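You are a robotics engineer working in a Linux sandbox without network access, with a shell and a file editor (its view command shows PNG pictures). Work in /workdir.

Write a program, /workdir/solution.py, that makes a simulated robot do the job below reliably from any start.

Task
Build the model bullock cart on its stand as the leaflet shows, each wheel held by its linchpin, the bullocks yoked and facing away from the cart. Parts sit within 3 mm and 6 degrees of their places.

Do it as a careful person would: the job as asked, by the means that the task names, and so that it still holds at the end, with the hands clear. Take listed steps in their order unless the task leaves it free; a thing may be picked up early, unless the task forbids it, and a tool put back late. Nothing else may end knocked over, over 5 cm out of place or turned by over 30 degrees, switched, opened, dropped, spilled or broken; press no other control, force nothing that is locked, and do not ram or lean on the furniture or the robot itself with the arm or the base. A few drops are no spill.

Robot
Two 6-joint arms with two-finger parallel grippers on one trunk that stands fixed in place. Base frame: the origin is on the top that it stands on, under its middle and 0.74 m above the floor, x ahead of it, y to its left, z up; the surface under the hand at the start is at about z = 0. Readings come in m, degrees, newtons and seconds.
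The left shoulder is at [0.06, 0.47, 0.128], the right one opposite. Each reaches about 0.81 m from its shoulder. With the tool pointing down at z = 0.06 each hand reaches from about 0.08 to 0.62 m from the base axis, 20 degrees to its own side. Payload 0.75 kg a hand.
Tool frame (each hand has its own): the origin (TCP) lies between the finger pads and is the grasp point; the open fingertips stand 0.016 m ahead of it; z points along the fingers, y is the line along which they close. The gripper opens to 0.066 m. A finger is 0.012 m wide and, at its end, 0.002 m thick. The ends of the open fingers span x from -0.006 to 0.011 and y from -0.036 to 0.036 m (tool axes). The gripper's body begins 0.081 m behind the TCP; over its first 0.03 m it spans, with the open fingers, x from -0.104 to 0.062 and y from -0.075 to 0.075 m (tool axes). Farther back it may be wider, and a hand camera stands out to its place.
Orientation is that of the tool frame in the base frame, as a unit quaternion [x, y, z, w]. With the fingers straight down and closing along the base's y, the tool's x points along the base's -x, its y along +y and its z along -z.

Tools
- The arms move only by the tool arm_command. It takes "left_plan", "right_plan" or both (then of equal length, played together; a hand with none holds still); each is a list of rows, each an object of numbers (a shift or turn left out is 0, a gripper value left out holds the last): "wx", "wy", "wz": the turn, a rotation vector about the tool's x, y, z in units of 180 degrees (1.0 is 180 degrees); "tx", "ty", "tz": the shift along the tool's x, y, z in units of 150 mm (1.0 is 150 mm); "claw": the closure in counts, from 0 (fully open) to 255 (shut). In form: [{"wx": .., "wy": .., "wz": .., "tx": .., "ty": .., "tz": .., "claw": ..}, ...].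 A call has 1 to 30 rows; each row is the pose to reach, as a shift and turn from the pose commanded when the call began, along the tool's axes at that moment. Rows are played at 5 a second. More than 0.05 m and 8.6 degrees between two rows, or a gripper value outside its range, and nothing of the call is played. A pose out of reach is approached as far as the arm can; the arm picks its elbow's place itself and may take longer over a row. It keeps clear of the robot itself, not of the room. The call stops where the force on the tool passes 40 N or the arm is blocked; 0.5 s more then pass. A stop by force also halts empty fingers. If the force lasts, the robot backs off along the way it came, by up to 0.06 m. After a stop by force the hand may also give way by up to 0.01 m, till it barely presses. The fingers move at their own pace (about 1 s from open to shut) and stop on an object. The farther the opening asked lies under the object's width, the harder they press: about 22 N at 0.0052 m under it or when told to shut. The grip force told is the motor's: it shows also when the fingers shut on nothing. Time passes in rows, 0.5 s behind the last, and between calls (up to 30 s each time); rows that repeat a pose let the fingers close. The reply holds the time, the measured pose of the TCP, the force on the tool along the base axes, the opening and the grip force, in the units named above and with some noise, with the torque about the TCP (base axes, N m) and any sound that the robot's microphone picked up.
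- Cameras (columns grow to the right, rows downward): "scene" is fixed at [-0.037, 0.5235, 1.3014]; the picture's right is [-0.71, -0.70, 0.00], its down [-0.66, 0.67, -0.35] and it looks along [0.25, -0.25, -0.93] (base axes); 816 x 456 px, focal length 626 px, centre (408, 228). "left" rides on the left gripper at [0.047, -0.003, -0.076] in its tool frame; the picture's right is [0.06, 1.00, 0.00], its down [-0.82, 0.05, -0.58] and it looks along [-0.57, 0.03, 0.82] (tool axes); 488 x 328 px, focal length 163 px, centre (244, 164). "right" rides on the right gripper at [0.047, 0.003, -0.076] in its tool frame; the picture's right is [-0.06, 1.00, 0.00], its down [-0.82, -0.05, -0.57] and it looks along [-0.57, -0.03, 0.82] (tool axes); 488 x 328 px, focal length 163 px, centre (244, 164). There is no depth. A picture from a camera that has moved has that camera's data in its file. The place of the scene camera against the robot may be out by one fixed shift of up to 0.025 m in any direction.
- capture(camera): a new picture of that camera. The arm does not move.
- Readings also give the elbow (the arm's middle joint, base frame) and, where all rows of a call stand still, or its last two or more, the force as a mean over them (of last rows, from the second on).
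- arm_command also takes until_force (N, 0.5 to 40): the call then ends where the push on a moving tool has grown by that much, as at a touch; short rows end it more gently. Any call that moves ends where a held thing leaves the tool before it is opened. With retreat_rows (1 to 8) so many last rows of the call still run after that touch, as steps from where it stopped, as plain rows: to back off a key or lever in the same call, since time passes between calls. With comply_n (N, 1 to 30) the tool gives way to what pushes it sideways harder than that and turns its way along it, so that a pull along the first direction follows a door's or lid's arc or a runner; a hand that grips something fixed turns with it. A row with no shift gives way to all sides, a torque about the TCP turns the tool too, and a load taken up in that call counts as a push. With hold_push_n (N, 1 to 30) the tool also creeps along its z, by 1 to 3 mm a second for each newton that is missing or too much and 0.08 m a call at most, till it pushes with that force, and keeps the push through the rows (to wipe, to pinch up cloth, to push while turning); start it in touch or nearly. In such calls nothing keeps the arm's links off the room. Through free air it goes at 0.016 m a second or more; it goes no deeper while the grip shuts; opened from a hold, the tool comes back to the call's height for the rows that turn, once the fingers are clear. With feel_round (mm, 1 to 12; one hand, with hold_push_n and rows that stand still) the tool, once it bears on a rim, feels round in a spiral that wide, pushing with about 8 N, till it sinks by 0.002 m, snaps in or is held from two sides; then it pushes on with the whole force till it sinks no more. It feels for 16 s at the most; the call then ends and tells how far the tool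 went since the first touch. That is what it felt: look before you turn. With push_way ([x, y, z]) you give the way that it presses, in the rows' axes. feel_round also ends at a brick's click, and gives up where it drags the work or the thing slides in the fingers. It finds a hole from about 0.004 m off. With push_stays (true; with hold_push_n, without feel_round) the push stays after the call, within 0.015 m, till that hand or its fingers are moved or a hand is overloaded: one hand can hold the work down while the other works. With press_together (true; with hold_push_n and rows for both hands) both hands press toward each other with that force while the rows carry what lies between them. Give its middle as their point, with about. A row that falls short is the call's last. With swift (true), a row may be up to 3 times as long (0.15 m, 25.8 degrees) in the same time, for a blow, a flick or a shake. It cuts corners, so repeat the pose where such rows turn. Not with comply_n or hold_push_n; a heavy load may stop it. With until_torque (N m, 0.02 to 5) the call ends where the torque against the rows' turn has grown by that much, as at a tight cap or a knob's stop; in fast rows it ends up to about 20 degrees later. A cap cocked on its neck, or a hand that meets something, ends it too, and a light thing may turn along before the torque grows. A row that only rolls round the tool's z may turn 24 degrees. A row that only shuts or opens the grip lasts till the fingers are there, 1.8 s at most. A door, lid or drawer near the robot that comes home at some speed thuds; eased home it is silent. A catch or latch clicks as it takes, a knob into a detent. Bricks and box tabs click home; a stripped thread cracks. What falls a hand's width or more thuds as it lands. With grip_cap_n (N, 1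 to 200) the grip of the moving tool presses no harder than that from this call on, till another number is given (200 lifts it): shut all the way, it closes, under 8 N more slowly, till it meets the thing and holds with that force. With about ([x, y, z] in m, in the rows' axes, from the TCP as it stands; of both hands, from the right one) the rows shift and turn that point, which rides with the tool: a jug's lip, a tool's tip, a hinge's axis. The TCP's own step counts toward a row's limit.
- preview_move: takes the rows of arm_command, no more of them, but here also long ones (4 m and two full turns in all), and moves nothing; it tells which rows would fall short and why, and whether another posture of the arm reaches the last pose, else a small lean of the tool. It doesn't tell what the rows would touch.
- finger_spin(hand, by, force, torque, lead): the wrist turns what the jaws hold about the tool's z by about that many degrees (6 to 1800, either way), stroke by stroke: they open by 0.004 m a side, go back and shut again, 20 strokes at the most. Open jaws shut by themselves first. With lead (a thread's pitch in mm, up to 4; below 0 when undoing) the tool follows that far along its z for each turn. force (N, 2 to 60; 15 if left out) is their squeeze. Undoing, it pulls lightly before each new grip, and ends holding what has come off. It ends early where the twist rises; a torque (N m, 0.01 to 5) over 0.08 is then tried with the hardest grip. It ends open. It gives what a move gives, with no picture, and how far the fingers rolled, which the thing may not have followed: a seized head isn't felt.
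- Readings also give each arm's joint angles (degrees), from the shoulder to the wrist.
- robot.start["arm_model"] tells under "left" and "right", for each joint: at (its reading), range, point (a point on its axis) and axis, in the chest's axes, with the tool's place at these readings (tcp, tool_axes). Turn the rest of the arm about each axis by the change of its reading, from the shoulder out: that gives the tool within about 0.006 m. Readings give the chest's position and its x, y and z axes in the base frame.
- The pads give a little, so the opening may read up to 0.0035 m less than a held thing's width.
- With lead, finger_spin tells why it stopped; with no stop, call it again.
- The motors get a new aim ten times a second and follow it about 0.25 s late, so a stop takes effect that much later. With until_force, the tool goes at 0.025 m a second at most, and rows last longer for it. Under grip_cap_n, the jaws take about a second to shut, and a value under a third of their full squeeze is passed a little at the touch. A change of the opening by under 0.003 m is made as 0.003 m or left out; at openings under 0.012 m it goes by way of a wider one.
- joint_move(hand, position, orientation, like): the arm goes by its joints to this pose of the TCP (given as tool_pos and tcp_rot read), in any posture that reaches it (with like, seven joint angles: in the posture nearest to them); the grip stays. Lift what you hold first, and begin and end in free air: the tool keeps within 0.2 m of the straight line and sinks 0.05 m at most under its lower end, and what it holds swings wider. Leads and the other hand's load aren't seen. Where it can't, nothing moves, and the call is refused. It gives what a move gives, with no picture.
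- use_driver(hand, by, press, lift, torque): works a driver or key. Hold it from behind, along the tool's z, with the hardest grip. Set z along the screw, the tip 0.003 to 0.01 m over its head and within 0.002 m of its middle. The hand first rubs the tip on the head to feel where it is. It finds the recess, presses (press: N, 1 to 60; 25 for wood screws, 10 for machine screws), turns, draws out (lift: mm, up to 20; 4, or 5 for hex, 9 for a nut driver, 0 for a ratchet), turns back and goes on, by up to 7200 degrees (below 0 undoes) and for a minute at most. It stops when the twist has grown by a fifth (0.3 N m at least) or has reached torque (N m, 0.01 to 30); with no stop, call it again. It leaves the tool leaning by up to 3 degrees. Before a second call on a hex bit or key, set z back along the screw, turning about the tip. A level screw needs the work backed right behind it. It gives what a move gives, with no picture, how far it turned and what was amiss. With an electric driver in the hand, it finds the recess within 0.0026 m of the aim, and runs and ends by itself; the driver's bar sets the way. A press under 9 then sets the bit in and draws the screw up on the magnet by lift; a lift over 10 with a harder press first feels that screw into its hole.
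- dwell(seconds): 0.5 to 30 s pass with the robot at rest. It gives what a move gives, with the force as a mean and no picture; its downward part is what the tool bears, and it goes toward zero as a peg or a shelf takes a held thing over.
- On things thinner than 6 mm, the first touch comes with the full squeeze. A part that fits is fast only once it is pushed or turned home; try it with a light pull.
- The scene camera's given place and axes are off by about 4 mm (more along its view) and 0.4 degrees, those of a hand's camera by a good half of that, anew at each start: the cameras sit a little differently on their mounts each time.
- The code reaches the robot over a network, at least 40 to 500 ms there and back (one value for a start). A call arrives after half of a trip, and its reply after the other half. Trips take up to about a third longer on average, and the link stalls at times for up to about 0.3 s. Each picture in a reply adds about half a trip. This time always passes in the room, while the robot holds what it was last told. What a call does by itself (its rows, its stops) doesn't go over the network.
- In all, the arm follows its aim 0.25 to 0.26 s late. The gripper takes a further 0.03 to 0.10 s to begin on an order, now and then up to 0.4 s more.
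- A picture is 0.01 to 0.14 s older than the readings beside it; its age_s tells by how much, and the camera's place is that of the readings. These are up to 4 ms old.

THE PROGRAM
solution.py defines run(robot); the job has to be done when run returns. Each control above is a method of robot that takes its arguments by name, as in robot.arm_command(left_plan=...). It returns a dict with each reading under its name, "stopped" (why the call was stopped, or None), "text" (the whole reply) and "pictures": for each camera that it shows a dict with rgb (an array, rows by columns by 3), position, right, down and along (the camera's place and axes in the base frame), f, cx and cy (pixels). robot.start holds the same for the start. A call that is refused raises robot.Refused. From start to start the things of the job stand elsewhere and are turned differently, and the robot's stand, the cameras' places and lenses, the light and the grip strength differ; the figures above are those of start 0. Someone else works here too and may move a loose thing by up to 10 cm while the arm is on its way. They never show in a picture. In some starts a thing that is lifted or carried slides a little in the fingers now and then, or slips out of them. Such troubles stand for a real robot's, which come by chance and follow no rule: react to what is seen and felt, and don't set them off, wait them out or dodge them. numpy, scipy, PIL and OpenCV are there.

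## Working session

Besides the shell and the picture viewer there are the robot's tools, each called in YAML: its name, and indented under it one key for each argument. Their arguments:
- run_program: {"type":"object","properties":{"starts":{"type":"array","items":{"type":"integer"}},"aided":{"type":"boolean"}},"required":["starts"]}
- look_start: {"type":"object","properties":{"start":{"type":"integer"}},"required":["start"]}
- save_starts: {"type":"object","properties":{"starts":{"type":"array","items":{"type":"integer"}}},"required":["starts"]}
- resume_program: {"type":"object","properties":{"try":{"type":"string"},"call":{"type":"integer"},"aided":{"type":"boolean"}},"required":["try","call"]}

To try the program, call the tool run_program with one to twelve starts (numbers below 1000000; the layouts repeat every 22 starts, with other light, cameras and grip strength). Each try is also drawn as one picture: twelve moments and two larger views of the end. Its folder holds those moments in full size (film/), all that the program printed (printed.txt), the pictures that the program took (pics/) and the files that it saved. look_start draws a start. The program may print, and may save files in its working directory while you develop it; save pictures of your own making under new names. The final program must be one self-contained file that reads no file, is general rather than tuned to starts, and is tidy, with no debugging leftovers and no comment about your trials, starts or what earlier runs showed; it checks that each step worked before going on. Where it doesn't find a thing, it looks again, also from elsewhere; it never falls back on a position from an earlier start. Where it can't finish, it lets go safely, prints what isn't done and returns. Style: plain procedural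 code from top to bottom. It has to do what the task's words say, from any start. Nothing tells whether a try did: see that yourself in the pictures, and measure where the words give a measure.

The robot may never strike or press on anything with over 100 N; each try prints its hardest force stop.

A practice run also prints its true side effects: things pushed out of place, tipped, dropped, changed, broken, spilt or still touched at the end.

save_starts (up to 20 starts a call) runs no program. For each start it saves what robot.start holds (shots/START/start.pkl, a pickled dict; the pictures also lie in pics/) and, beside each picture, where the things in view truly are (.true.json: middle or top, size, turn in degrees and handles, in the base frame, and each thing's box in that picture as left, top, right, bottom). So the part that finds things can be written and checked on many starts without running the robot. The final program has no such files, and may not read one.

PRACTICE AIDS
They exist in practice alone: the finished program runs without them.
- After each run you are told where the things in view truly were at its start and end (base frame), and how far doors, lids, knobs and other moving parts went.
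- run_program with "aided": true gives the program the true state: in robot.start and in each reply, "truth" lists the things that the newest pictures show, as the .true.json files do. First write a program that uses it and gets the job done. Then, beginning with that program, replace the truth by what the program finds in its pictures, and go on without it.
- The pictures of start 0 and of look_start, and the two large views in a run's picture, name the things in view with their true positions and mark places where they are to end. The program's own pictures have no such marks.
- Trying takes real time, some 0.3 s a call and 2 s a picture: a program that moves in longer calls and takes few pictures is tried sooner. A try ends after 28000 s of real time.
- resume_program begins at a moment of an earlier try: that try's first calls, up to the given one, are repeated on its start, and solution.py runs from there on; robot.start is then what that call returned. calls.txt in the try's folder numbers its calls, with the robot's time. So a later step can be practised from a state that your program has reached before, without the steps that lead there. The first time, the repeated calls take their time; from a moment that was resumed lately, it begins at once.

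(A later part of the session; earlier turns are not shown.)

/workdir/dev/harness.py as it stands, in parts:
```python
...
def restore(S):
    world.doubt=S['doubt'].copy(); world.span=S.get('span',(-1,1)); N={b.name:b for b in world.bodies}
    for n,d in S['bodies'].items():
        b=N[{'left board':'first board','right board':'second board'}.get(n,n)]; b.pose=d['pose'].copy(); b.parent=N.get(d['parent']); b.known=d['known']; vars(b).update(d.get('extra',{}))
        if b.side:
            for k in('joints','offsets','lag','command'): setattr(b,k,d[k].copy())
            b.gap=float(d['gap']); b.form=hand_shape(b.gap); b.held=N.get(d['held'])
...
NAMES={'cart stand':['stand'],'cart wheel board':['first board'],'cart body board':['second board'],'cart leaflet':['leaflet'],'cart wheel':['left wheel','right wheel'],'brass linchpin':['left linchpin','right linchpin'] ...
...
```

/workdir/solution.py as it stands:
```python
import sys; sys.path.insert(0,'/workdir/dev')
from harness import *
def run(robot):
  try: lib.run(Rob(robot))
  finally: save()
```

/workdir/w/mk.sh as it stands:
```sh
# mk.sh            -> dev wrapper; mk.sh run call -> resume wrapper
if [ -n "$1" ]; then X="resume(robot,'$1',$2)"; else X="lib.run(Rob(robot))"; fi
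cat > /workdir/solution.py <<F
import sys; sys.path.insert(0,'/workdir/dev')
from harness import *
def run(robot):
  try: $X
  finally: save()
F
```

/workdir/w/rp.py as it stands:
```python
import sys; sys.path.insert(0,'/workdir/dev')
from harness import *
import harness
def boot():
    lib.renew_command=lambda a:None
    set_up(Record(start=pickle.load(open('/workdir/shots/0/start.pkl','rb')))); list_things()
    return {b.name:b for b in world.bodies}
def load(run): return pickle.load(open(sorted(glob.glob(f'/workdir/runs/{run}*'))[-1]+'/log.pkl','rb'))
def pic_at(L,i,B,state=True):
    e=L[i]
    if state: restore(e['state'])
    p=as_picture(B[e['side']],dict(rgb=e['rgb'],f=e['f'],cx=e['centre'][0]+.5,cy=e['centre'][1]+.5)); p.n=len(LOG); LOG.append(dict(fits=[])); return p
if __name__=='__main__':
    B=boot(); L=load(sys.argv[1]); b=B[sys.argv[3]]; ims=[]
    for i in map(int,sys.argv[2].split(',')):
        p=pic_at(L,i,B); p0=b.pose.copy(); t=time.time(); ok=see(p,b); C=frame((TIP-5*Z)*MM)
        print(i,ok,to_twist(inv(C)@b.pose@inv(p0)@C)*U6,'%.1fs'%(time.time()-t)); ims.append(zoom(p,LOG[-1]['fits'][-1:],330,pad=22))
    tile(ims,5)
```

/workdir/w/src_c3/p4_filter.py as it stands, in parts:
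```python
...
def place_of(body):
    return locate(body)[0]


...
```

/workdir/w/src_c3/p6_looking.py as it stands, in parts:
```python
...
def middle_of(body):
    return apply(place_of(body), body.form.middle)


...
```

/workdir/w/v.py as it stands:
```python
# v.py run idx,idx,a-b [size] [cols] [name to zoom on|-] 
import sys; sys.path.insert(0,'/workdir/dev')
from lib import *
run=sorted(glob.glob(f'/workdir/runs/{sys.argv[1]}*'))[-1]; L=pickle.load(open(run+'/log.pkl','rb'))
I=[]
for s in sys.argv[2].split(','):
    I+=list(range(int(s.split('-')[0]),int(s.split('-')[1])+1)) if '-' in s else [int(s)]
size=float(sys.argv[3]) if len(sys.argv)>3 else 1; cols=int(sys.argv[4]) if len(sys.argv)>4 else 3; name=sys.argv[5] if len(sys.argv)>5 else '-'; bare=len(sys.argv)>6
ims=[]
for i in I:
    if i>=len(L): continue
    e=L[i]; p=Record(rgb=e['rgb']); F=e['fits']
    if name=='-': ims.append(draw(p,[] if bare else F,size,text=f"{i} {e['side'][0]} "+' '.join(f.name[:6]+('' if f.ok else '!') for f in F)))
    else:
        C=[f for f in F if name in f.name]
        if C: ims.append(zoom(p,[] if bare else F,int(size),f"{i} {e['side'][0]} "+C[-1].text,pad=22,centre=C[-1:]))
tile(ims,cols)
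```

run_program:
  starts: [0,4]
  aided: true

```text
start 0: the program ran to its end; ended at 3357 s after 1507 calls; force stops 3, the hardest at 40 N; side effects: none; picture: runs/022_start0/film.png
truly, at the start (base frame, m): cart stand middle [0.328, 0.199, 0.04], turned -86.0 degrees; cart wheel middle [0.405, 0.525, 0.044], turned 0.0 degrees; brass linchpin middle [0.191, 0.578, 0.006], turned 168.0 degrees; cart side rail middle [0.416, -0.087, 0.026], turned -91.0 degrees; cart wheel middle [0.405, 0.45, 0.044], turned 0.0 degrees; brass linchpin middle [0.265, 0.47, 0.023], turned -90.0 degrees; cart side rail middle [0.415, -0.142, 0.026], turned -91.0 degrees; white toy bullock middle [0.394, 0.37, 0.047], turned -90.0 degrees; black toy bullock middle [0.417, -0.027, 0.047], turned -91.0 degrees; cart bed middle [0.354, 0.04, 0.035], turned -91.0 degrees; cart yoke middle [0.266, -0.088, 0.027], turned -91.0 degrees; cart body board middle [0.347, -0.04, 0.011], turned -91.0 degrees; cart leaflet middle [0.607, 0.179, 0.133], turned -91.0 degrees; green cloth middle [0.388, -0.278, 0.024], its own corners [[0.387, -0.268, 0.001], [0.304, -0.326, 0.002], [0.439, -0.246, 0.033], [0.515, -0.295, 0.001]], 17% lying open; cart wheel board middle [0.345, 0.45, 0.007], turned -90.0 degrees; yellow plug middle [0.259, -0.392, 0.02], turned -90.0 degrees
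truly, at the end (base frame, m): cart stand middle [0.328, 0.199, 0.04], turned -86.0 degrees; cart wheel middle [0.396, 0.16, 0.057], turned 4.0 degrees; brass linchpin middle [0.39, 0.263, 0.068], turned -96.0 degrees; cart side rail middle [0.401, 0.226, 0.094], turned 94.0 degrees; cart wheel middle [0.39, 0.248, 0.057], turned -176.0 degrees; brass linchpin middle [0.398, 0.144, 0.068], turned -165.0 degrees; cart side rail middle [0.405, 0.183, 0.094], turned 94.0 degrees; white toy bullock middle [0.243, 0.225, 0.051], turned -86.0 degrees; black toy bullock middle [0.247, 0.161, 0.051], turned -86.0 degrees; cart bed middle [0.338, 0.2, 0.081], turned -86.0 degrees; cart yoke middle [0.231, 0.192, 0.085], turned -85.0 degrees; green peg doll middle [0.343, 0.2, 0.093], turned 74.0 degrees; yellow plug middle [0.259, -0.434, 0.02], turned -90.0 degrees; yellow plug middle [0.259, -0.392, 0.02], turned -90.0 degrees; green plug middle [0.259, -0.476, 0.02], turned -90.0 degrees; green plug middle [0.259, -0.518, 0.02], turned -90.0 degrees
[171] the left linchpin has shifted in the fingers
[188] the left linchpin has shifted in the fingers
[204] the left linchpin has shifted in the fingers
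[209] looking for left linchpin
[335] the right linchpin has shifted in the fingers
[355] the right linchpin has shifted in the fingers
[375] the right linchpin has shifted in the fingers
[382] looking for right linchpin
[400] something is in the way of the left hand
[433] the right linchpin has shifted in the fingers
[456] the right linchpin has shifted in the fingers
[463] looking for right linchpin
[480] the left arm was stopped near its goal
[495] the left arm was stopped near its goal
[510] the left arm was stopped near its goal
[826] the left rail has shifted in the fingers
[878] miss left rail 7.88
[888] the left rail has shifted in the fingers
[916] the left rail has shifted in the fingers
[923] looking for left rail
[953] the left rail has shifted in the fingers
[983] the left rail has shifted in the fingers
[1069] the right rail has shifted in the fingers
[1088] the right rail has shifted in the fingers
[1107] the right rail has shifted in the fingers
[1114] looking for right rail
[1147] the right rail has shifted in the fingers
[1167] the right rail has shifted in the fingers
[1197] the right rail has shifted in the fingers
[1205] looking for right rail
[1242] the right rail has shifted in the fingers
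[1313] the doll has shifted in the fingers
[1326] the doll has shifted in the fingers
[1339] the doll has shifted in the fingers
[1347] looking for doll
Not in place: left linchpin, right linchpin

start 4: the program ran to its end; ended at 3115 s after 1418 calls; force stops 7, the hardest at 45 N; side effects: none; picture: runs/022_start4/film.png
truly, at the start (base frame, m): cart stand middle [0.344, 0.19, 0.04], turned -95.0 degrees; cart wheel middle [0.405, 0.525, 0.044], turned 0.0 degrees; brass linchpin middle [0.292, 0.599, 0.006], turned 34.0 degrees; cart side rail middle [0.409, -0.106, 0.026], turned -88.0 degrees; cart wheel middle [0.405, 0.45, 0.044], turned 0.0 degrees; brass linchpin middle [0.191, 0.495, 0.006], turned 173.0 degrees; cart side rail middle [0.411, -0.161, 0.026], turned -88.0 degrees; white toy bullock middle [0.394, 0.37, 0.047], turned -90.0 degrees; black toy bullock middle [0.407, -0.046, 0.047], turned -88.0 degrees; cart bed middle [0.34, 0.017, 0.035], turned -88.0 degrees; cart yoke middle [0.26, -0.115, 0.027], turned -88.0 degrees; green peg doll middle [0.194, 0.544, 0.021], turned 98.0 degrees; cart body board middle [0.338, -0.063, 0.011], turned -88.0 degrees; green cloth middle [0.388, -0.278, 0.024], its own corners [[0.387, -0.268, 0.001], [0.304, -0.326, 0.002], [0.439, -0.246, 0.033], [0.515, -0.295, 0.001]], 17% lying open; cart leaflet middle [0.607, 0.204, 0.133], turned -91.0 degrees; yellow plug middle [0.259, -0.392, 0.02], turned -90.0 degrees
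truly, at the end (base frame, m): cart stand middle [0.344, 0.19, 0.04], turned -95.0 degrees; cart wheel middle [0.405, 0.141, 0.057], turned -5.0 degrees; brass linchpin middle [0.415, 0.243, 0.068], turned 170.0 degrees; cart side rail middle [0.42, 0.206, 0.094], turned -95.0 degrees; cart wheel middle [0.412, 0.229, 0.057], turned 175.0 degrees; brass linchpin middle [0.405, 0.126, 0.068], turned 27.0 degrees; cart side rail middle [0.416, 0.162, 0.094], turned 85.0 degrees; white toy bullock middle [0.263, 0.229, 0.051], turned -95.0 degrees; black toy bullock middle [0.259, 0.165, 0.051], turned -95.0 degrees; cart bed middle [0.353, 0.19, 0.081], turned -95.0 degrees; cart yoke middle [0.256, -0.106, 0.027], turned -92.0 degrees; green peg doll middle [0.32, 0.518, 0.035], turned 104.0 degrees; yellow plug middle [0.259, -0.434, 0.02], turned -90.0 degrees; yellow plug middle [0.259, -0.392, 0.02], turned -90.0 degrees; green plug middle [0.259, -0.476, 0.02], turned -90.0 degrees; green plug middle [0.259, -0.518, 0.02], turned -90.0 degrees
[237] the left arm was stopped near its goal
[295] something is in the way of the left hand
[343] the right linchpin has shifted in the fingers
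[350] looking for right linchpin
[372] the left arm was stopped near its goal
[391] the left arm was stopped near its goal
[403] something is in the way of the left hand
[424] the left arm was stopped near its goal
[446] the left arm was stopped near its goal
[496] miss right linchpin 11.64
[499] the right linchpin has shifted in the fingers
[507] looking for right linchpin
[528] something is in the way of the left hand
[548] the left arm was stopped near its goal
[572] the left arm was stopped near its goal
[726] no clear way for the left arm
[731] no clear way for the left arm
[1042] the doll has shifted in the fingers
[1058] the doll has shifted in the fingers
[1074] the doll has shifted in the fingers
[1082] looking for doll
[1113] the doll has shifted in the fingers
[1126] the doll has shifted in the fingers
[1144] the doll has shifted in the fingers
[1152] looking for doll
[1180] the doll has shifted in the fingers
[1197] the doll has shifted in the fingers
[1227] the doll has shifted in the fingers
[1235] looking for doll
[1263] the doll has shifted in the fingers
[1276] the doll has shifted in the fingers
[1294] the doll has shifted in the fingers
[1302] looking for doll
[1338] the doll has shifted in the fingers
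[1352] the doll has shifted in the fingers
[1368] the doll has shifted in the fingers
[1376] looking for doll
[1408] the doll has shifted in the fingers
Stopped: the doll has shifted in the fingers
Not in place: doll, yoke
```

View /workdir/runs/022_start0/film.png

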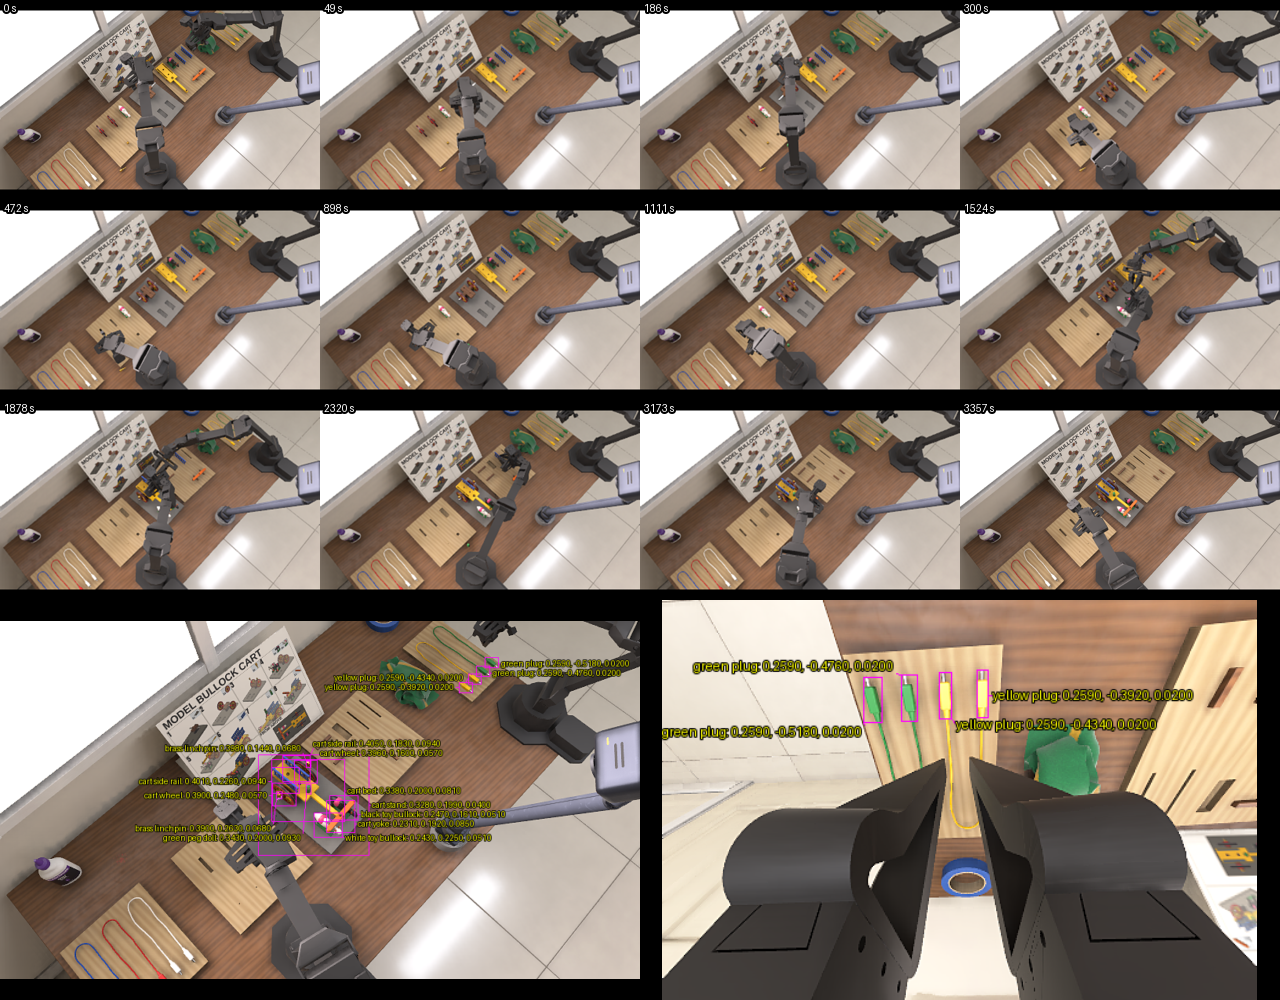

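```bash
cd /workdir; cat > w/n.sh <<'E'
# n.sh run from to [grep -v pattern]
awk -F'[][]' -v a=$2 -v b=$3 '/^\[/{c=$2} c>=a&&c<=b' /workdir/runs/$1*/notes.txt | grep -v -E "${4:-ZZZ}" | sed 's/np.float64//g; s/  */ /g; s/ (([0-9.]*), ([0-9.]*))//' | cut -c1-${5:-170}
E
grep -h CHECKPOINT runs/022_start0/notes.txt | grep -E "done|survey"; sh w/n.sh 022_start0 125 330 "settle|CHECK"
```

```text
[52] CHECKPOINT 52 survey real 211
[97] CHECKPOINT 97 left wheel done real 256
[135] CHECKPOINT 135 right wheel done real 302
[262] CHECKPOINT 262 left linchpin done real 449
[607] CHECKPOINT 607 right linchpin done real 791
[652] CHECKPOINT 652 white bullock done real 832
[728] CHECKPOINT 728 black bullock done real 898
[776] CHECKPOINT 776 bed done real 934
[1028] CHECKPOINT 1028 left rail done real 1198
[1283] CHECKPOINT 1283 right rail done real 1492
[1394] CHECKPOINT 1394 doll done real 1618
[1447] CHECKPOINT 1447 yoke done real 1673
[1469] CHECKPOINT 1469 yoke done real 1703
[1489] CHECKPOINT 1489 left linchpin done real 1730
[126] pic54 r right wheel n134 s0.79 m0.61 e2.1 x0 
[127] pic55 l right wheel n165 s0.85 m0.59 e1.9 x1 
[127] entered [22.48 0.44 0.31] hand [ 0.45 22.41 -0.25 -0.17 -0.02 -0.26]
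[129] pic56 r right wheel n131 s0.91 m0.66 e2.3 x0 
[130] pic57 l right wheel n162 s0.80 m0.54 e1.4 x0 
[130] entered [-0.25 0.35 0.23] hand [ 0.31 -0.36 0.3 -0.21 -0.31 0.11]
[134] pic58 l right wheel n176 s0.85 m0.55 e1.6 x0 
[135] pic59 r right wheel n147 s0.88 m0.65 e2.5 x1 
[135] released True [-0. 0.94 0.69] 0.32
[135] views left left linchpin 45 45 14.44
[140] pic60 l left linchpin n50 s0.96 m0.89 e2.9 x0 
[141] plan left linchpin left 2 rank 0 89 0.64 2.45 0 [-0.25 0.05 -0.97]
[144] pic61 l left linchpin n34 s1.00 m0.96 e2.6 x0 
[146] pic62 l left linchpin n38 s1.00 m0.96 e2.8 x0 
[148] pic63 l left linchpin n48 s1.00 m0.77 e1.9 x0 
[148] at grip [ 0.4 0.2 0.47 0.09 0.09 -0.39]
[149] gap 10.80 11.50
[151] pic64 l left linchpin n43 s1.00 m0.60 e0.6 x0 
[151] lifted [ 0.46 0.05 0.9 0.27 0.56 -0.31] 10.80
[151] seat left 2.04 [-0.02 0.27 -0.96]
[153] pic65 l left linchpin n36 s0.90 m0.63 e0.8 x0 
[153] views right left linchpin 8 8 13.19
[155] pic66 r left linchpin n38 s0.87 m0.53 e0.2 x0 
[155] shown 1 0.97
[155] views right left linchpin 10 10 9.59
[158] pic67 r left linchpin n35 s0.89 m0.75 e1.4 x0 
[158] shown 2 0.56
[158] views right left linchpin 11 11 8.22
[160] pic68 r left linchpin n43 s0.97 m0.60 e0.6 x0 
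[160] shown 3 0.51
[160] views right left linchpin 12 12 9.67
[161] !! arm_command None t: 336.9 right hand out of reach, approached as far as the arm can: row 16 (row 16: the arm would meet the robot's body; short by 0.004 m and 1.
[164] pic69 r left linchpin n44 s0.95 m0.64 e0.9 x0 
[164] shown 4 0.48
[168] pic70 l left linchpin n38 s0.95 m0.61 e0.6 x0 
[168] views right left linchpin 0 0 0.00 (0.12, 0.2)
[169] pic71 l left linchpin n37 s0.95 m0.59 e0.5 x0 
[169] aim 2.82 doubt 0.49 0.51 [40.63 2.57 0.9 ]
[171] pic72 l left linchpin n38 s0.95 m0.74 e1.5 x2 WIDE 
[171] SLID left linchpin [ -3.9 0.23 0.84 -0.22 -15.28 0.29] [-0.25 0. 0.97]
[171] aim 9.40 doubt 3.10 3.11 [19.01 4.28 16.06]
[171] the left linchpin has shifted in the fingers
[171] seat left 3.32 [-0.06 0.5 -0.86]
[173] pic73 l left linchpin n36 s0.86 m0.57 e0.5 x0 
[173] views right left linchpin 8 8 13.58
[175] pic74 r left linchpin n28 s0.80 m0.49 e-0.2 x7 WIDE REJECT
[176] pic75 l left linchpin n35 s0.88 m0.60 e0.6 x0 
[176] shown 0 3.27
[176] views right left linchpin 6 6 15.26
[178] pic76 r left linchpin n24 s0.85 m0.56 e0.1 x1 WIDE 
[178] shown 1 3.34
[178] views right left linchpin 8 8 13.24
[180] pic77 r left linchpin n34 s0.97 m0.57 e0.3 x0 
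[180] shown 2 1.40
[180] views right left linchpin 4 4 9.01
[182] pic78 r left linchpin n30 s0.96 m0.49 e-0.2 x0 REJECT
[183] pic79 l left linchpin n29 s0.74 m0.48 e-0.2 x0 REJECT
[183] shown 2 6.31
[187] pic80 l left linchpin n40 s0.98 m0.69 e1.2 x0 
[187] views right left linchpin 0 0 0.00 (0.12, 0.2)
[188] pic81 l left linchpin n37 s0.97 m0.63 e0.7 x0 
[188] aim 2.42 doubt 1.72 1.72 [36.81 1.96 0.92]
[188] the left linchpin has shifted in the fingers
[188] seat left 2.48 [-0.05 0.26 -0.96]
[190] pic82 l left linchpin n33 s0.89 m0.57 e0.3 x0 
[190] views right left linchpin 6 6 12.58
[192] pic83 r left linchpin n40 s0.81 m0.61 e0.7 x0 
[192] shown 1 1.09
[192] views right left linchpin 9 9 12.49
[194] pic84 r left linchpin n46 s0.83 m0.58 e0.7 x1 
[194] shown 2 0.68
[194] views right left linchpin 7 7 8.25
[197] pic85 r left linchpin n66 s1.00 m0.61 e1.0 x0 
[197] shown 3 0.58
[197] views right left linchpin 5 5 8.60
[199] pic86 r left linchpin n34 s0.86 m0.77 e1.6 x0 WIDE 
[199] shown 4 0.96
[203] pic87 l left linchpin n34 s1.00 m0.76 e1.4 x1 WIDE 
[203] SLID left linchpin [ -3.11 -0.2 0.89 1.77 -13.11 0.45] [-0.23 0. 0.97]
[203] views right left linchpin 0 0 0.00 (0.12, 0.2)
[204] pic88 l left linchpin n33 s1.00 m0.74 e1.2 x0 
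[204] aim 7.22 doubt 3.73 3.73 [36.97 4.04 13.84]
[204] the left linchpin has shifted in the fingers
[209] looking for left linchpin
[209] identify left linchpin False [] 
[211] identify left linchpin False [0.66] [349.66 527.99 29.14]
[213] identify left linchpin True [2.01 0.55] [367.13 525.18 18.25]
[213] views left left linchpin 45 45 20.74
[215] pic91 l left linchpin n92 s0.83 m0.80 e3.5 x2 
[215] plan left linchpin left 11 rank 0 209 1.85 5.42 2 [ 0.34 -0.07 -0.94]
[218] pic92 l left linchpin n79 s0.87 m0.76 e2.7 x1 
[220] pic93 l left linchpin n99 s0.93 m0.83 e3.6 x3 
[222] pic94 l left linchpin n111 s0.88 m0.68 e2.6 x2 
[222] at grip [-0.26 -0.02 -0.19 -0.31 0.6 0.34]
[223] gap 10.80 11.50
[225] pic95 l left linchpin n83 s0.90 m0.71 e2.3 x3 
[225] lifted [ 0.72 0.18 -0.79 0.4 -0.17 0.18] 10.80
[225] seat left 3.52 [ 0.63 0.7 -0.34]
[228] pic96 l left linchpin n73 s0.71 m0.67 e2.0 x2 
[228] views right left linchpin 45 45 16.27
[230] pic97 r left linchpin n63 s0.95 m0.77 e2.3 x2 
[230] shown 1 0.35
[230] views right left linchpin 45 45 11.80
[232] pic98 r left linchpin n62 s0.79 m0.63 e1.3 x0 
[232] shown 2 0.29
[236] pic99 l left linchpin n83 s0.86 m0.60 e1.3 x0 
[236] views right left linchpin 0 0 0.00 (0.12, 0.2)
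[237] pic100 l left linchpin n76 s0.79 m0.58 e1.1 x0 
[237] aim 3.34 doubt 0.40 0.48 [35.72 1.27 0.46]
[239] pic101 l left linchpin n82 s0.86 m0.57 e1.1 x0 
[239] aim 0.79 doubt 0.41 0.48 [19.4 2.23 1.05]
[245] pic102 l left linchpin n79 s0.84 m0.53 e0.7 x0 
[245] aim 0.48 doubt 0.42 0.48 [16.75 1.47 0.67]
[252] pic103 l left linchpin n83 s0.89 m0.54 e0.8 x0 
[252] aim 0.41 doubt 0.43 0.49 [18.2 1.63 0.81]
[254] pic104 l left linchpin n76 s0.89 m0.53 e0.6 x0 
[254] entered [9. 0.74 0.32] hand [-8.58 0.02 -2.69 -0.31 -0.27 0.07]
[256] pic105 l left linchpin n62 s0.95 m0.64 e1.1 x0 
[256] entered [0.96 0.81 0.48] hand [-1.04 -0.11 0.25 -0.3 -0.48 -0.06]
[260] pic106 l left linchpin n77 s0.75 m0.53 e0.7 x3 
[260] released True [-0.57 1.77 1.51] 1.04
[260] views left left linchpin 45 45 12.31
[262] pic107 l left linchpin n34 s0.73 m0.49 e-0.1 x1 
[262] inspected True [-0.89 2.04 1.8 ] 0.49
[262] views left right linchpin 45 45 15.80
[264] pic108 l right linchpin n72 s0.70 m0.63 e1.7 x4 
[265] plan right linchpin left 24 rank 0 30 2.28 9.61 2 [-0. -0.03 -1. ]
[268] pic109 l right linchpin n75 s0.79 m0.68 e2.0 x2 
[270] pic110 l right linchpin n73 s0.72 m0.60 e1.4 x0 
[273] pic111 l right linchpin n90 s0.73 m0.58 e1.3 x0 
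[273] at grip [-0.13 -0.24 0.3 -0.19 0.05 0.07]
[274] gap 36.00 37.00
[276] pic112 l right linchpin n99 s0.94 m0.65 e1.9 x1 
[276] lifted [ 0.57 -0.26 -0.84 -0.69 -0.1 0.09] 36.00
[276] held inf 7.33 21 23
[279] pic113 l right linchpin n95 s0.88 m0.73 e2.7 x3 
[279] views right right linchpin 45 45 15.32
[281] pic114 r right linchpin n66 s0.69 m0.55 e0.8 x3 
[284] pic115 r right linchpin n49 s0.76 m0.54 e0.4 x0 
[287] pic116 r left n104 s0.82 m0.44 e-0.1 x1 REJECT
[287] pic116 r right linchpin n46 s0.71 m0.62 e0.9 x0 
[289] pic117 r right linchpin n62 s0.81 m0.53 e0.4 x0 
[289] at grip [ 0.56 -0.42 -0.57 -0.21 -0.19 1.81]
[290] gap 5.00 5.50
[293] pic118 l right linchpin n51 s0.96 m0.74 e1.8 x0 
[294] pic119 r right linchpin n47 s0.87 m0.68 e1.2 x1 
[294] passed [ 0.46 0.7 0.24 -0.33 0.43 2.39] 4.80
[294] held inf 4.28 2 4
[298] pic120 r right linchpin n41 s0.68 m0.44 e-0.4 x0 REJECT
[298] views left right linchpin 45 45 16.39
[300] pic121 l right linchpin n50 s0.81 m0.68 e1.5 x0 
[303] pic122 l right linchpin n33 s0.92 m0.80 e1.7 x0 
[305] pic123 l right linchpin n35 s0.88 m0.76 e1.6 x0 
[308] pic124 l right linchpin n42 s0.88 m0.67 e1.2 x0 
[308] at grip [-0.16 -0.09 -0.16 0.06 -0.08 -0.38]
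[309] gap 10.80 11.50
[312] pic125 r right linchpin n54 s0.83 m0.60 e0.8 x0 
[313] pic126 l right linchpin n41 s0.95 m0.77 e1.8 x1 WIDE 
[313] SLID right linchpin [-2.13 0.13 0.62 -0.48 -8.67 -0.26] [0.25 0.71 0.66]
[313] passed [-0.95 -0.23 -0.22 0.38 8.6 0.21] 10.80
[313] seat left 1.81 [ 0.03 -0.4 -0.92]
[317] pic127 l right linchpin n34 s0.92 m0.67 e0.9 x0 
[317] views right right linchpin 45 45 19.31
[319] pic128 r right linchpin n59 s0.88 m0.56 e0.6 x2 WIDE 
[319] shown 1 1.46
[319] views right right linchpin 45 45 15.81
[321] pic129 r right linchpin n35 s0.61 m0.43 e-0.4 x2 REJECT
[322] pic130 l right linchpin n39 s0.95 m0.70 e1.2 x0 
[322] SLID right linchpin [ 0.66 -0.03 0.69 0.24 5.27 0.06] [-0.41 0.01 0.91]
[322] shown 1 3.04
[322] views right right linchpin 45 45 18.94
[324] pic131 r right linchpin n53 s0.82 m0.51 e0.2 x0 
[324] shown 2 0.67
[324] views right right linchpin 45 45 12.37
[326] pic132 r right linchpin n42 s0.64 m0.44 e-0.3 x0 REJECT
[327] pic133 l right linchpin n38 s0.95 m0.67 e1.1 x0 
[327] shown 2 3.24
```

```bash
cd /workdir; export OMP_NUM_THREADS=1; python3 w/v.py 022_start0 64-88,95,99,102,106,107 240 6 "left linchpin"; cat > w/t.py <<'E'
# t.py run from to truthname estname: true vs estimated (state before each picture)
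import sys; sys.path.insert(0,'/workdir/w')
from rp import *
B=boot(); L=load(sys.argv[1]); b=B[sys.argv[4]]; tn=[k for k,v in NAMES.items() if b.name in v][0]
for i in range(int(sys.argv[2]),min(int(sys.argv[3])+1,len(L)-1)):
    restore(L[i+1]['state'])
    for a in world.arms: a.joints=L[i]['state']['bodies'][a.name]['joints']
    T=[t for t in L[i]['truth'] or [] if t['name']==tn]; S=[t for t in L[i]['truth'] or [] if t['name']=='cart stand']
    m=middle_of(b)
    if S: m=m+(np.array(S[0]['centre'])-middle_of(world.stand))*(1,1,0)
    if T:
        t=min(T,key=lambda t:norm(t['centre']-m)); print(i,L[i]['call'],L[i]['side'][0],'true',t['centre'],'tilt',t.get('tilt'),'yaw',t.get('yaw'),'| est-true',np.round((m-t['centre'])/MM,1),'tilt %.0f'%(np.arccos(place_of(b)[2,2])/DEG))
E
python3 w/t.py 022_start0 64 88 "left linchpin"
```

```text
64 151 l true [0.266, 0.47, 0.05] tilt 0 yaw -90.0 | est-true [ 1.8  0.6 -0.4] tilt 1
65 153 l true [0.303, 0.077, 0.177] tilt 1 yaw 167.0 | est-true [-1.7  0.7 -1.3] tilt 1
66 155 r true [0.302, 0.078, 0.177] tilt 1 yaw 167.0 | est-true [-0.7  0.1 -0.1] tilt 1
67 158 r true [0.302, 0.078, 0.178] tilt 1 yaw 167.0 | est-true [-1.   0.4  0.4] tilt 1
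68 160 r true [0.302, 0.078, 0.179] tilt 1 yaw 167.0 | est-true [-1.   0.5 -0.1] tilt 1
69 164 r true [0.302, 0.078, 0.18] tilt 1 yaw 167.0 | est-true [-1.1  0.6 -0. ] tilt 1
70 168 l true [0.4, 0.143, 0.109] tilt 1 yaw -162.0 | est-true [-0.7  0.   0.1] tilt 1
71 169 l true [0.4, 0.143, 0.109] tilt 1 yaw -162.0 | est-true [-0.7  0.  -0. ] tilt 1
72 171 l true [0.398, 0.144, 0.088] tilt 1 yaw -163.0 | est-true [-0.2 -4.6 -0.5] tilt 16
73 173 l true [0.302, 0.081, 0.175] tilt 16 yaw 153.0 | est-true [-3.2 -3.  -2.4] tilt 1
74 175 r true [0.302, 0.081, 0.176] tilt 15 yaw 153.0 | est-true [-3.  -2.7 -1.4] tilt 1
75 176 l true [0.302, 0.081, 0.177] tilt 15 yaw 153.0 | est-true [-3.  -2.8 -2.5] tilt 1
76 178 r true [0.303, 0.081, 0.177] tilt 15 yaw 153.0 | est-true [-1.  -0.1  0.2] tilt 13
77 180 r true [0.303, 0.081, 0.178] tilt 15 yaw 153.0 | est-true [-1.1  0.1  0.3] tilt 14
78 182 r true [0.303, 0.081, 0.179] tilt 15 yaw 153.0 | est-true [-1.   0.4 -0.2] tilt 13
79 183 l true [0.303, 0.081, 0.179] tilt 15 yaw 153.0 | est-true [-1.1  0.4 -0.2] tilt 13
80 187 l true [0.399, 0.143, 0.106] tilt 1 yaw -162.0 | est-true [-0.3 -0.4 -1. ] tilt 1
81 188 l true [0.399, 0.143, 0.106] tilt 1 yaw -162.0 | est-true [-0.4 -0.3 -0.9] tilt 1
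82 190 l true [0.301, 0.078, 0.173] tilt 2 yaw 169.0 | est-true [-1.3  0.5 -0.9] tilt 1
83 192 r true [0.301, 0.078, 0.174] tilt 2 yaw 169.0 | est-true [-1.1  0.7  0.2] tilt 1
84 194 r true [0.301, 0.078, 0.176] tilt 2 yaw 169.0 | est-true [-1.1  0.6 -0.2] tilt 1
85 197 r true [0.301, 0.078, 0.179] tilt 1 yaw 169.0 | est-true [-0.7  1.   0.1] tilt 1
86 199 r true [0.301, 0.079, 0.18] tilt 1 yaw 169.0 | est-true [-0.5  0.1  0.2] tilt 2
87 203 l true [0.399, 0.143, 0.106] tilt 2 yaw -161.0 | est-true [-0.3 -3.1 -0.4] tilt 14
88 204 l true [0.191, 0.578, 0.006] tilt 90 yaw 168.0 | est-true [117.5 -49.5  28.5] tilt 0
```

View /workdir/w/a.png

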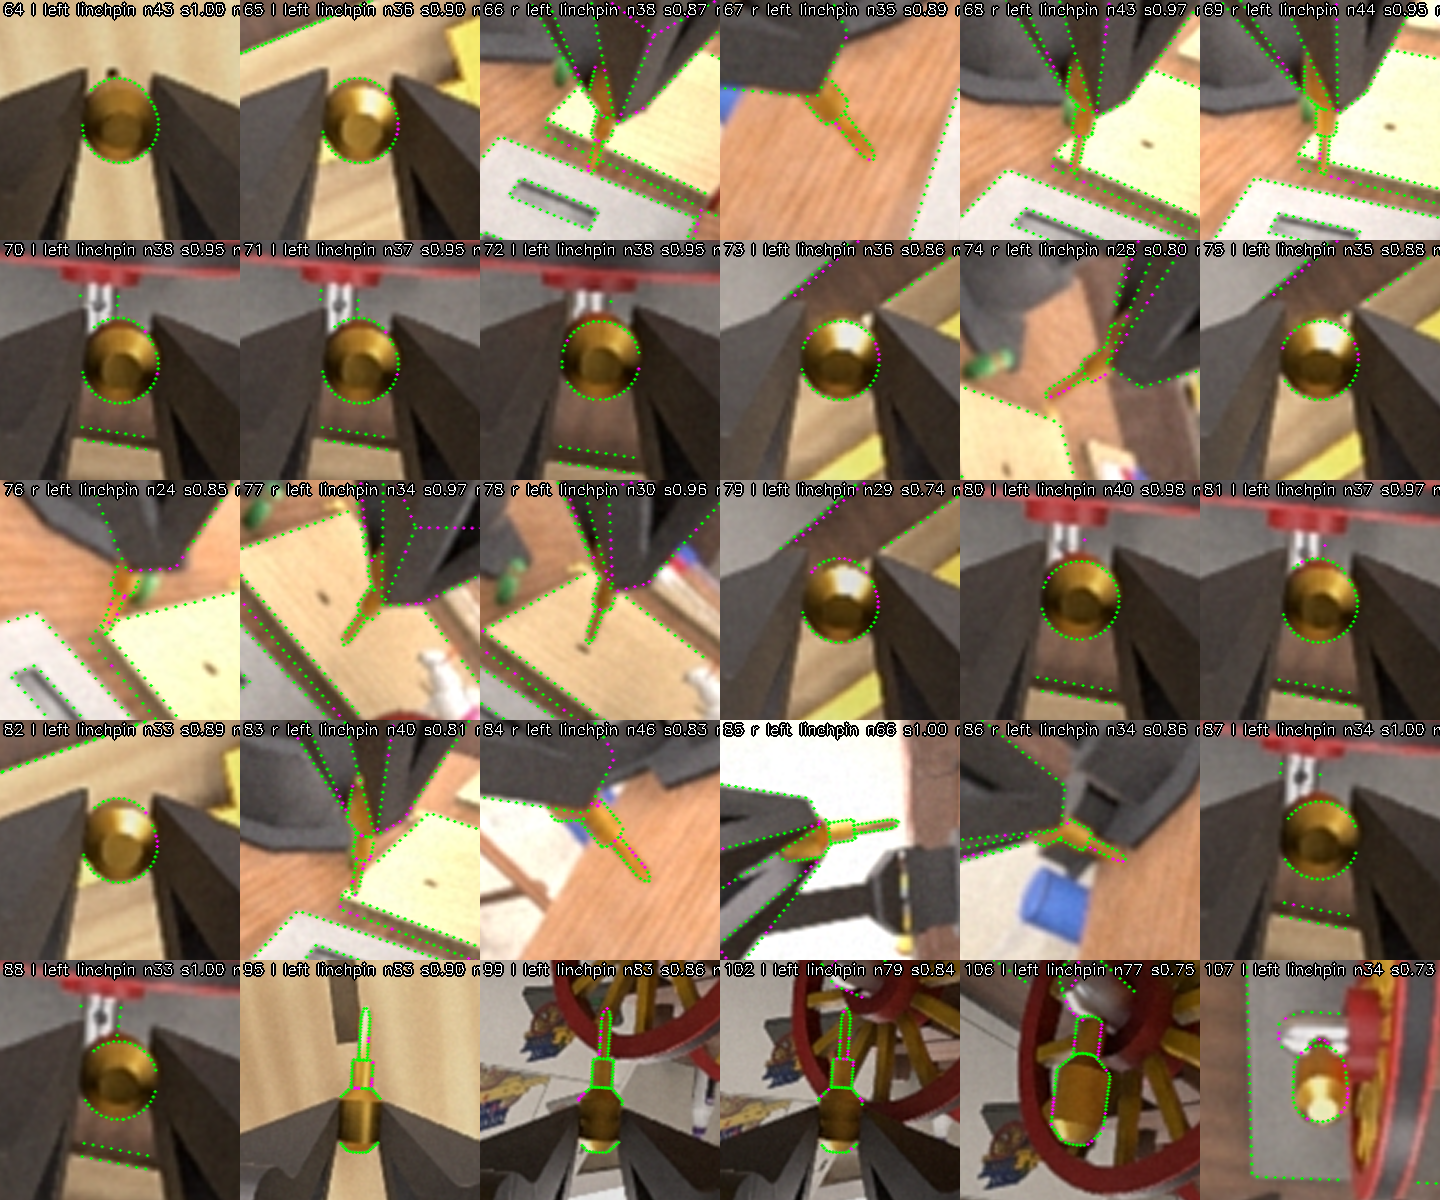

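```bash
cd /workdir; sh w/n.sh 022_start0 777 1028 "settle|CHECK|views|identify" 150 | head -120
```

```text
[780] pic300 r left rail n208 s0.79 m0.76 e4.2 x0 WIDE 
[780] plan left rail right 48 rank 0 593 1.09 5.17 2 [ 0.52 -0.05 -0.86]
[784] pic301 r left rail n178 s0.99 m0.91 e5.2 x1 
[786] pic302 r left rail n215 s0.91 m0.83 e5.4 x3 
[788] pic303 r left rail n229 s0.90 m0.84 e5.6 x1 
[788] at grip [ 0.29 0.18 0.23 -0.1 0.02 -0.03]
[789] gap 3.80 4.70
[791] pic304 r left rail n267 s0.98 m0.88 e6.5 x1 
[791] lifted [-0.36 -0.13 0.99 -0.54 -3.51 -0.39] 3.80
[791] held inf 4.10 15 1
[794] pic305 r left rail n256 s0.94 m0.79 e5.2 x0 
[796] pic306 l left rail n315 s0.86 m0.70 e4.0 x1 WIDE 
[799] pic307 l left rail n261 s0.79 m0.67 e3.9 x2 
[801] pic308 l left rail n287 s0.80 m0.69 e4.2 x0 
[806] pic309 l left rail n334 s0.76 m0.60 e3.0 x1 
[806] at grip [-0.21 0.56 -1. -0.19 -0.35 -0.39]
[807] gap 4.10 4.70
[810] pic310 r left rail n192 s0.95 m0.79 e4.3 x0 
[811] pic311 l left rail n306 s0.79 m0.64 e3.4 x2 
[811] passed [-0.72 -0.15 -0.83 0.62 -0.27 0.03] 4.10
[811] seat left 1.50 [ 0.71 0.04 -0.7 ]
[815] pic312 l left rail n299 s0.80 m0.67 e3.9 x0 
[817] pic313 r left rail n326 s0.85 m0.73 e5.6 x3 
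[817] shown 1 0.38
[819] pic314 r left rail n370 s0.85 m0.72 e5.9 x3 
[819] shown 2 0.33
[823] pic315 l left rail n322 s0.80 m0.63 e3.4 x1 WIDE 
[823] SLID left rail [ 3.25 0.84 2.43 -0.6 4.74 -1.04] [0.71 0.02 0.7 ]
[825] pic316 r left rail n375 s0.91 m0.76 e6.6 x55 REJECT
[826] pic317 l left rail n312 s0.77 m0.59 e2.9 x0 
[826] aim 4.36 doubt 1.16 1.19 [27.71 0.44 4.48]
[826] the left rail has shifted in the fingers
[826] seat left 1.77 [ 0.76 0.03 -0.65]
[830] pic318 l left rail n315 s0.78 m0.61 e3.0 x0 
[832] pic319 r left rail n343 s0.87 m0.77 e6.5 x4 WIDE 
[832] shown 1 0.68
[834] pic320 r left rail n401 s0.83 m0.75 e6.2 x5 
[834] shown 2 0.48
[836] pic321 r left rail n433 s0.84 m0.71 e5.6 x4 
[836] shown 3 0.36
[840] pic322 l left rail n294 s0.75 m0.60 e3.1 x1 WIDE 
[840] SLID left rail [ 3.28 0.78 2.58 -1.21 5.75 -1.09] [0.71 0.01 0.71]
[842] pic323 r left rail n408 s0.89 m0.79 e7.2 x13 
[843] pic324 l left rail n294 s0.74 m0.60 e3.0 x0 
[843] SLID left rail [-3.29 -0.23 -2.71 -0.12 -5.05 0.52] [0.7 0.01 0.71]
[843] aim 3.33 doubt 0.29 0.31 [31.01 0.7 1.21]
[845] pic325 r left rail n450 s0.94 m0.81 e7.7 x3 
[846] pic326 l left rail n292 s0.72 m0.57 e2.6 x0 
[846] aim 0.65 doubt 0.24 0.27 [14.99 0.52 0.97]
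[855] pic327 r left rail n425 s0.92 m0.79 e7.2 x1 
[856] pic328 l left rail n313 s0.77 m0.60 e3.1 x0 
[856] aim 0.56 doubt 0.22 0.25 [10.94 0.86 0.79]
[865] pic329 r left rail n415 s0.90 m0.78 e6.9 x1 
[866] pic330 l left rail n322 s0.80 m0.59 e2.8 x0 
[866] aim 1.00 doubt 0.20 0.23 [10.88 0.56 0.57]
[874] pic331 r left rail n446 s0.90 m0.77 e6.9 x1 
[875] pic332 l left rail n312 s0.79 m0.62 e3.4 x0 
[875] aim 0.34 doubt 0.20 0.22 [13.38 0.7 0.79]
[877] pic333 r left rail n374 s0.90 m0.78 e6.7 x1 
[878] pic334 l left rail n317 s0.79 m0.58 e2.6 x0 
[878] entered [7.88 0.5 2.57] hand [-5.63 0.93 -5.52 2.16 0. -1.4 ]
[878] miss left rail 7.88
[880] pic335 r left rail n432 s0.91 m0.77 e6.8 x1 
[881] pic336 l left rail n290 s0.74 m0.58 e2.7 x1 
[881] aim 2.13 doubt 0.28 0.39 [17.48 1.52 0.61]
[887] pic337 r left rail n448 s0.93 m0.82 e7.9 x4 WIDE 
[888] pic338 l left rail n297 s0.75 m0.58 e2.7 x1 WIDE 
[888] SLID left rail [ 4.14 0.32 5.82 -0.09 2.91 -0.58] [0.72 0.03 0.7 ]
[888] aim 2.73 doubt 1.46 1.48 [10.13 1.8 2.91]
[888] the left rail has shifted in the fingers
[888] seat left 2.38 [ 0.74 0.03 -0.67]
[892] pic339 l left rail n329 s0.81 m0.69 e4.1 x1 WIDE 
[892] SLID left rail [-1.27 -1.34 -3.2 1.58 -3.99 0.98] [0.75 0.01 0.66]
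[894] pic340 r left rail n346 s0.86 m0.72 e5.6 x6 
[894] shown 1 0.43
[896] pic341 r left rail n344 s0.87 m0.78 e6.2 x6 
[896] shown 2 0.33
[900] pic342 l left rail n309 s0.78 m0.57 e2.3 x0 
[902] pic343 r bed n24 s0.80 m0.73 e1.1 x2 WIDE 
[902] pic343 r left rail n426 s0.91 m0.73 e6.1 x2 
[903] pic344 l bed n219 s0.99 m0.80 e5.2 x9 WIDE 
[903] pic344 l left rail n305 s0.78 m0.56 e2.2 x0 
[903] aim 2.77 doubt 0.26 1.17 [30.76 2.28 0.69]
[905] pic345 r bed n34 s0.69 m0.65 e0.9 x1 WIDE 
[905] pic345 r left rail n425 s0.89 m0.74 e6.5 x4 
[906] pic346 l bed n240 s1.00 m0.79 e5.9 x10 WIDE 
[906] pic346 l left rail n305 s0.76 m0.54 e1.9 x0 
[906] aim 0.94 doubt 0.25 1.00 [15.17 1.44 0.82]
[915] pic347 r bed n31 s0.70 m0.63 e0.7 x1 WIDE 
[915] pic347 r left rail n418 s0.90 m0.74 e6.4 x3 
[916] pic348 l left rail n304 s0.74 m0.60 e3.0 x3 WIDE 
[916] SLID left rail [ 3.27 1.58 5.28 -1.43 7.85 -1.3 ] [0.69 0.02 0.72]
[916] aim 5.95 doubt 3.11 3.12 [9.16 1.73 8.01]
[916] the left rail has shifted in the fingers
[923] looking for left rail
[929] pic351 l left rail n353 s0.97 m0.90 e7.4 x3 
[929] plan left rail left 4 rank 0 114 0.81 1.93 0 [-0.03 0.49 -0.87]
[932] pic352 l left rail n300 s0.84 m0.76 e5.3 x0 
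[934] pic353 l left rail n306 s0.76 m0.72 e5.0 x2 
[936] pic354 l left rail n356 s0.82 m0.74 e5.5 x1 
[936] at grip [-0.26 0.52 -0.8 0.12 -0.31 0.01]
[937] gap 4.10 4.70
[939] pic355 l left rail n278 s0.82 m0.76 e4.9 x1 
[939] lifted [-0.06 -0.06 -0.35 -0.48 -0.28 0.44] 4.10
[939] seat left 1.48 [-0.5 -0.04 -0.86]
[942] pic356 l stand n84 s0.93 m0.76 e2.5 x0 WIDE 
[942] pic356 l left rail n263 s0.80 m0.75 e4.7 x5 
[944] pic357 r left rail n461 s0.88 m0.77 e7.3 x6 
[944] shown 1 0.29
[946] pic358 r left rail n428 s0.90 m0.75 e6.4 x6 
[946] shown 2 0.24
[950] pic359 l left rail n279 s0.82 m0.68 e4.0 x2 WIDE 
[952] pic360 r left rail n434 s0.90 m0.78 e7.3 x9 
[953] pic361 l left rail n264 s0.80 m0.68 e4.0 x0 WIDE 
[953] aim 2.19 doubt 1.09 1.11 [32.07 1.64 1.86]
[953] the left rail has shifted in the fingers
[953] seat left 2.07 [-0.45 -0.02 -0.89]
[957] pic362 l left rail n281 s0.86 m0.78 e5.2 x1 
[959] pic363 r left rail n443 s0.87 m0.75 e6.8 x8 
[959] shown 1 0.28
```

```bash
cd /workdir; export OMP_NUM_THREADS=1; python3 w/v.py 022_start0 312,315,317,324,333,334,359,361 420 4 "left rail"; cp w/a.png w/b.png; python3 w/v.py 022_start0 312,315,359,361 420 4 "left rail" bare;  python3 -c "
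import cv2,numpy as np
cv2.imwrite('w/a.png',np.vstack([cv2.imread('w/b.png'),cv2.imread('w/a.png')]))"; python3 w/t.py 022_start0 311 338 "left rail"
```

```text
311 811 l true [0.372, -0.049, 0.191] tilt 15 yaw 9.0 | est-true [-1.9 -0.5 -0.2] tilt 15
312 815 l true [0.303, 0.077, 0.178] tilt 0 yaw 64.0 | est-true [-1.1  0.3 -0.3] tilt 0
313 817 r true [0.302, 0.078, 0.178] tilt 0 yaw 64.0 | est-true [-0.5 -0.1 -0.1] tilt 0
314 819 r true [0.302, 0.078, 0.178] tilt 0 yaw 64.0 | est-true [-1.  -0.1  0.1] tilt 0
315 823 l true [0.406, 0.181, 0.126] tilt 1 yaw 94.0 | est-true [-1.7  0.5 -3.6] tilt 4
316 825 r true [0.405, 0.182, 0.124] tilt 1 yaw 94.0 | est-true [-1.2 -0.1 -2.8] tilt 4
317 826 l true [0.405, 0.182, 0.124] tilt 1 yaw 94.0 | est-true [-1.  -0.3 -2.9] tilt 4
318 830 l true [0.303, 0.078, 0.19] tilt 5 yaw 63.0 | est-true [-1.9  0.6 -2.7] tilt 1
319 832 r true [0.302, 0.078, 0.189] tilt 5 yaw 63.0 | est-true [-0.7  0.8 -0.6] tilt 6
320 834 r true [0.302, 0.078, 0.188] tilt 5 yaw 63.0 | est-true [-0.9  1.  -0.1] tilt 6
321 836 r true [0.302, 0.078, 0.188] tilt 5 yaw 63.0 | est-true [-1.1  0.5 -0.3] tilt 5
322 840 l true [0.404, 0.18, 0.126] tilt 0 yaw 94.0 | est-true [-1.7  0.2 -3.6] tilt 5
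323 842 r true [0.404, 0.18, 0.124] tilt 0 yaw 94.0 | est-true [-0.   0.9  0.4] tilt 0
324 843 l true [0.404, 0.181, 0.124] tilt 0 yaw 94.0 | est-true [-0.1 -0.2  0.4] tilt 0
325 845 r true [0.405, 0.181, 0.108] tilt 1 yaw 93.0 | est-true [-0.2  0.6  0.4] tilt 1
326 846 l true [0.405, 0.181, 0.108] tilt 1 yaw 93.0 | est-true [-0.3  0.6  0.4] tilt 1
327 855 r true [0.405, 0.18, 0.104] tilt 1 yaw 93.0 | est-true [-0.2  0.8  0.4] tilt 1
328 856 l true [0.405, 0.18, 0.104] tilt 1 yaw 93.0 | est-true [-0.3  0.7  0.4] tilt 1
329 865 r true [0.405, 0.182, 0.104] tilt 1 yaw 93.0 | est-true [-0.4  0.1  0.3] tilt 1
330 866 l true [0.405, 0.182, 0.104] tilt 1 yaw 93.0 | est-true [-0.4 -0.   0.3] tilt 1
331 874 r true [0.405, 0.181, 0.107] tilt 1 yaw 93.0 | est-true [-0.3 -0.1 -0.1] tilt 1
332 875 l true [0.405, 0.181, 0.107] tilt 1 yaw 93.0 | est-true [-0.3 -0.  -0.1] tilt 1
333 877 r true [0.405, 0.18, 0.101] tilt 0 yaw 93.0 | est-true [-0.5  1.  -0. ] tilt 0
334 878 l true [0.405, 0.18, 0.101] tilt 0 yaw 93.0 | est-true [-0.1  0.5  0. ] tilt 0
335 880 r true [0.405, 0.18, 0.111] tilt 0 yaw 93.0 | est-true [-0.3  0.6 -0.2] tilt 0
336 881 l true [0.405, 0.18, 0.111] tilt 0 yaw 93.0 | est-true [-0.   0.6 -0.2] tilt 0
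337 887 r true [0.406, 0.181, 0.106] tilt 3 yaw 93.0 | est-true [0.1 0.3 0.3] tilt 3
338 888 l true [0.406, 0.181, 0.106] tilt 3 yaw 93.0 | est-true [ 0.1  0.2 -2.5] tilt 3
```

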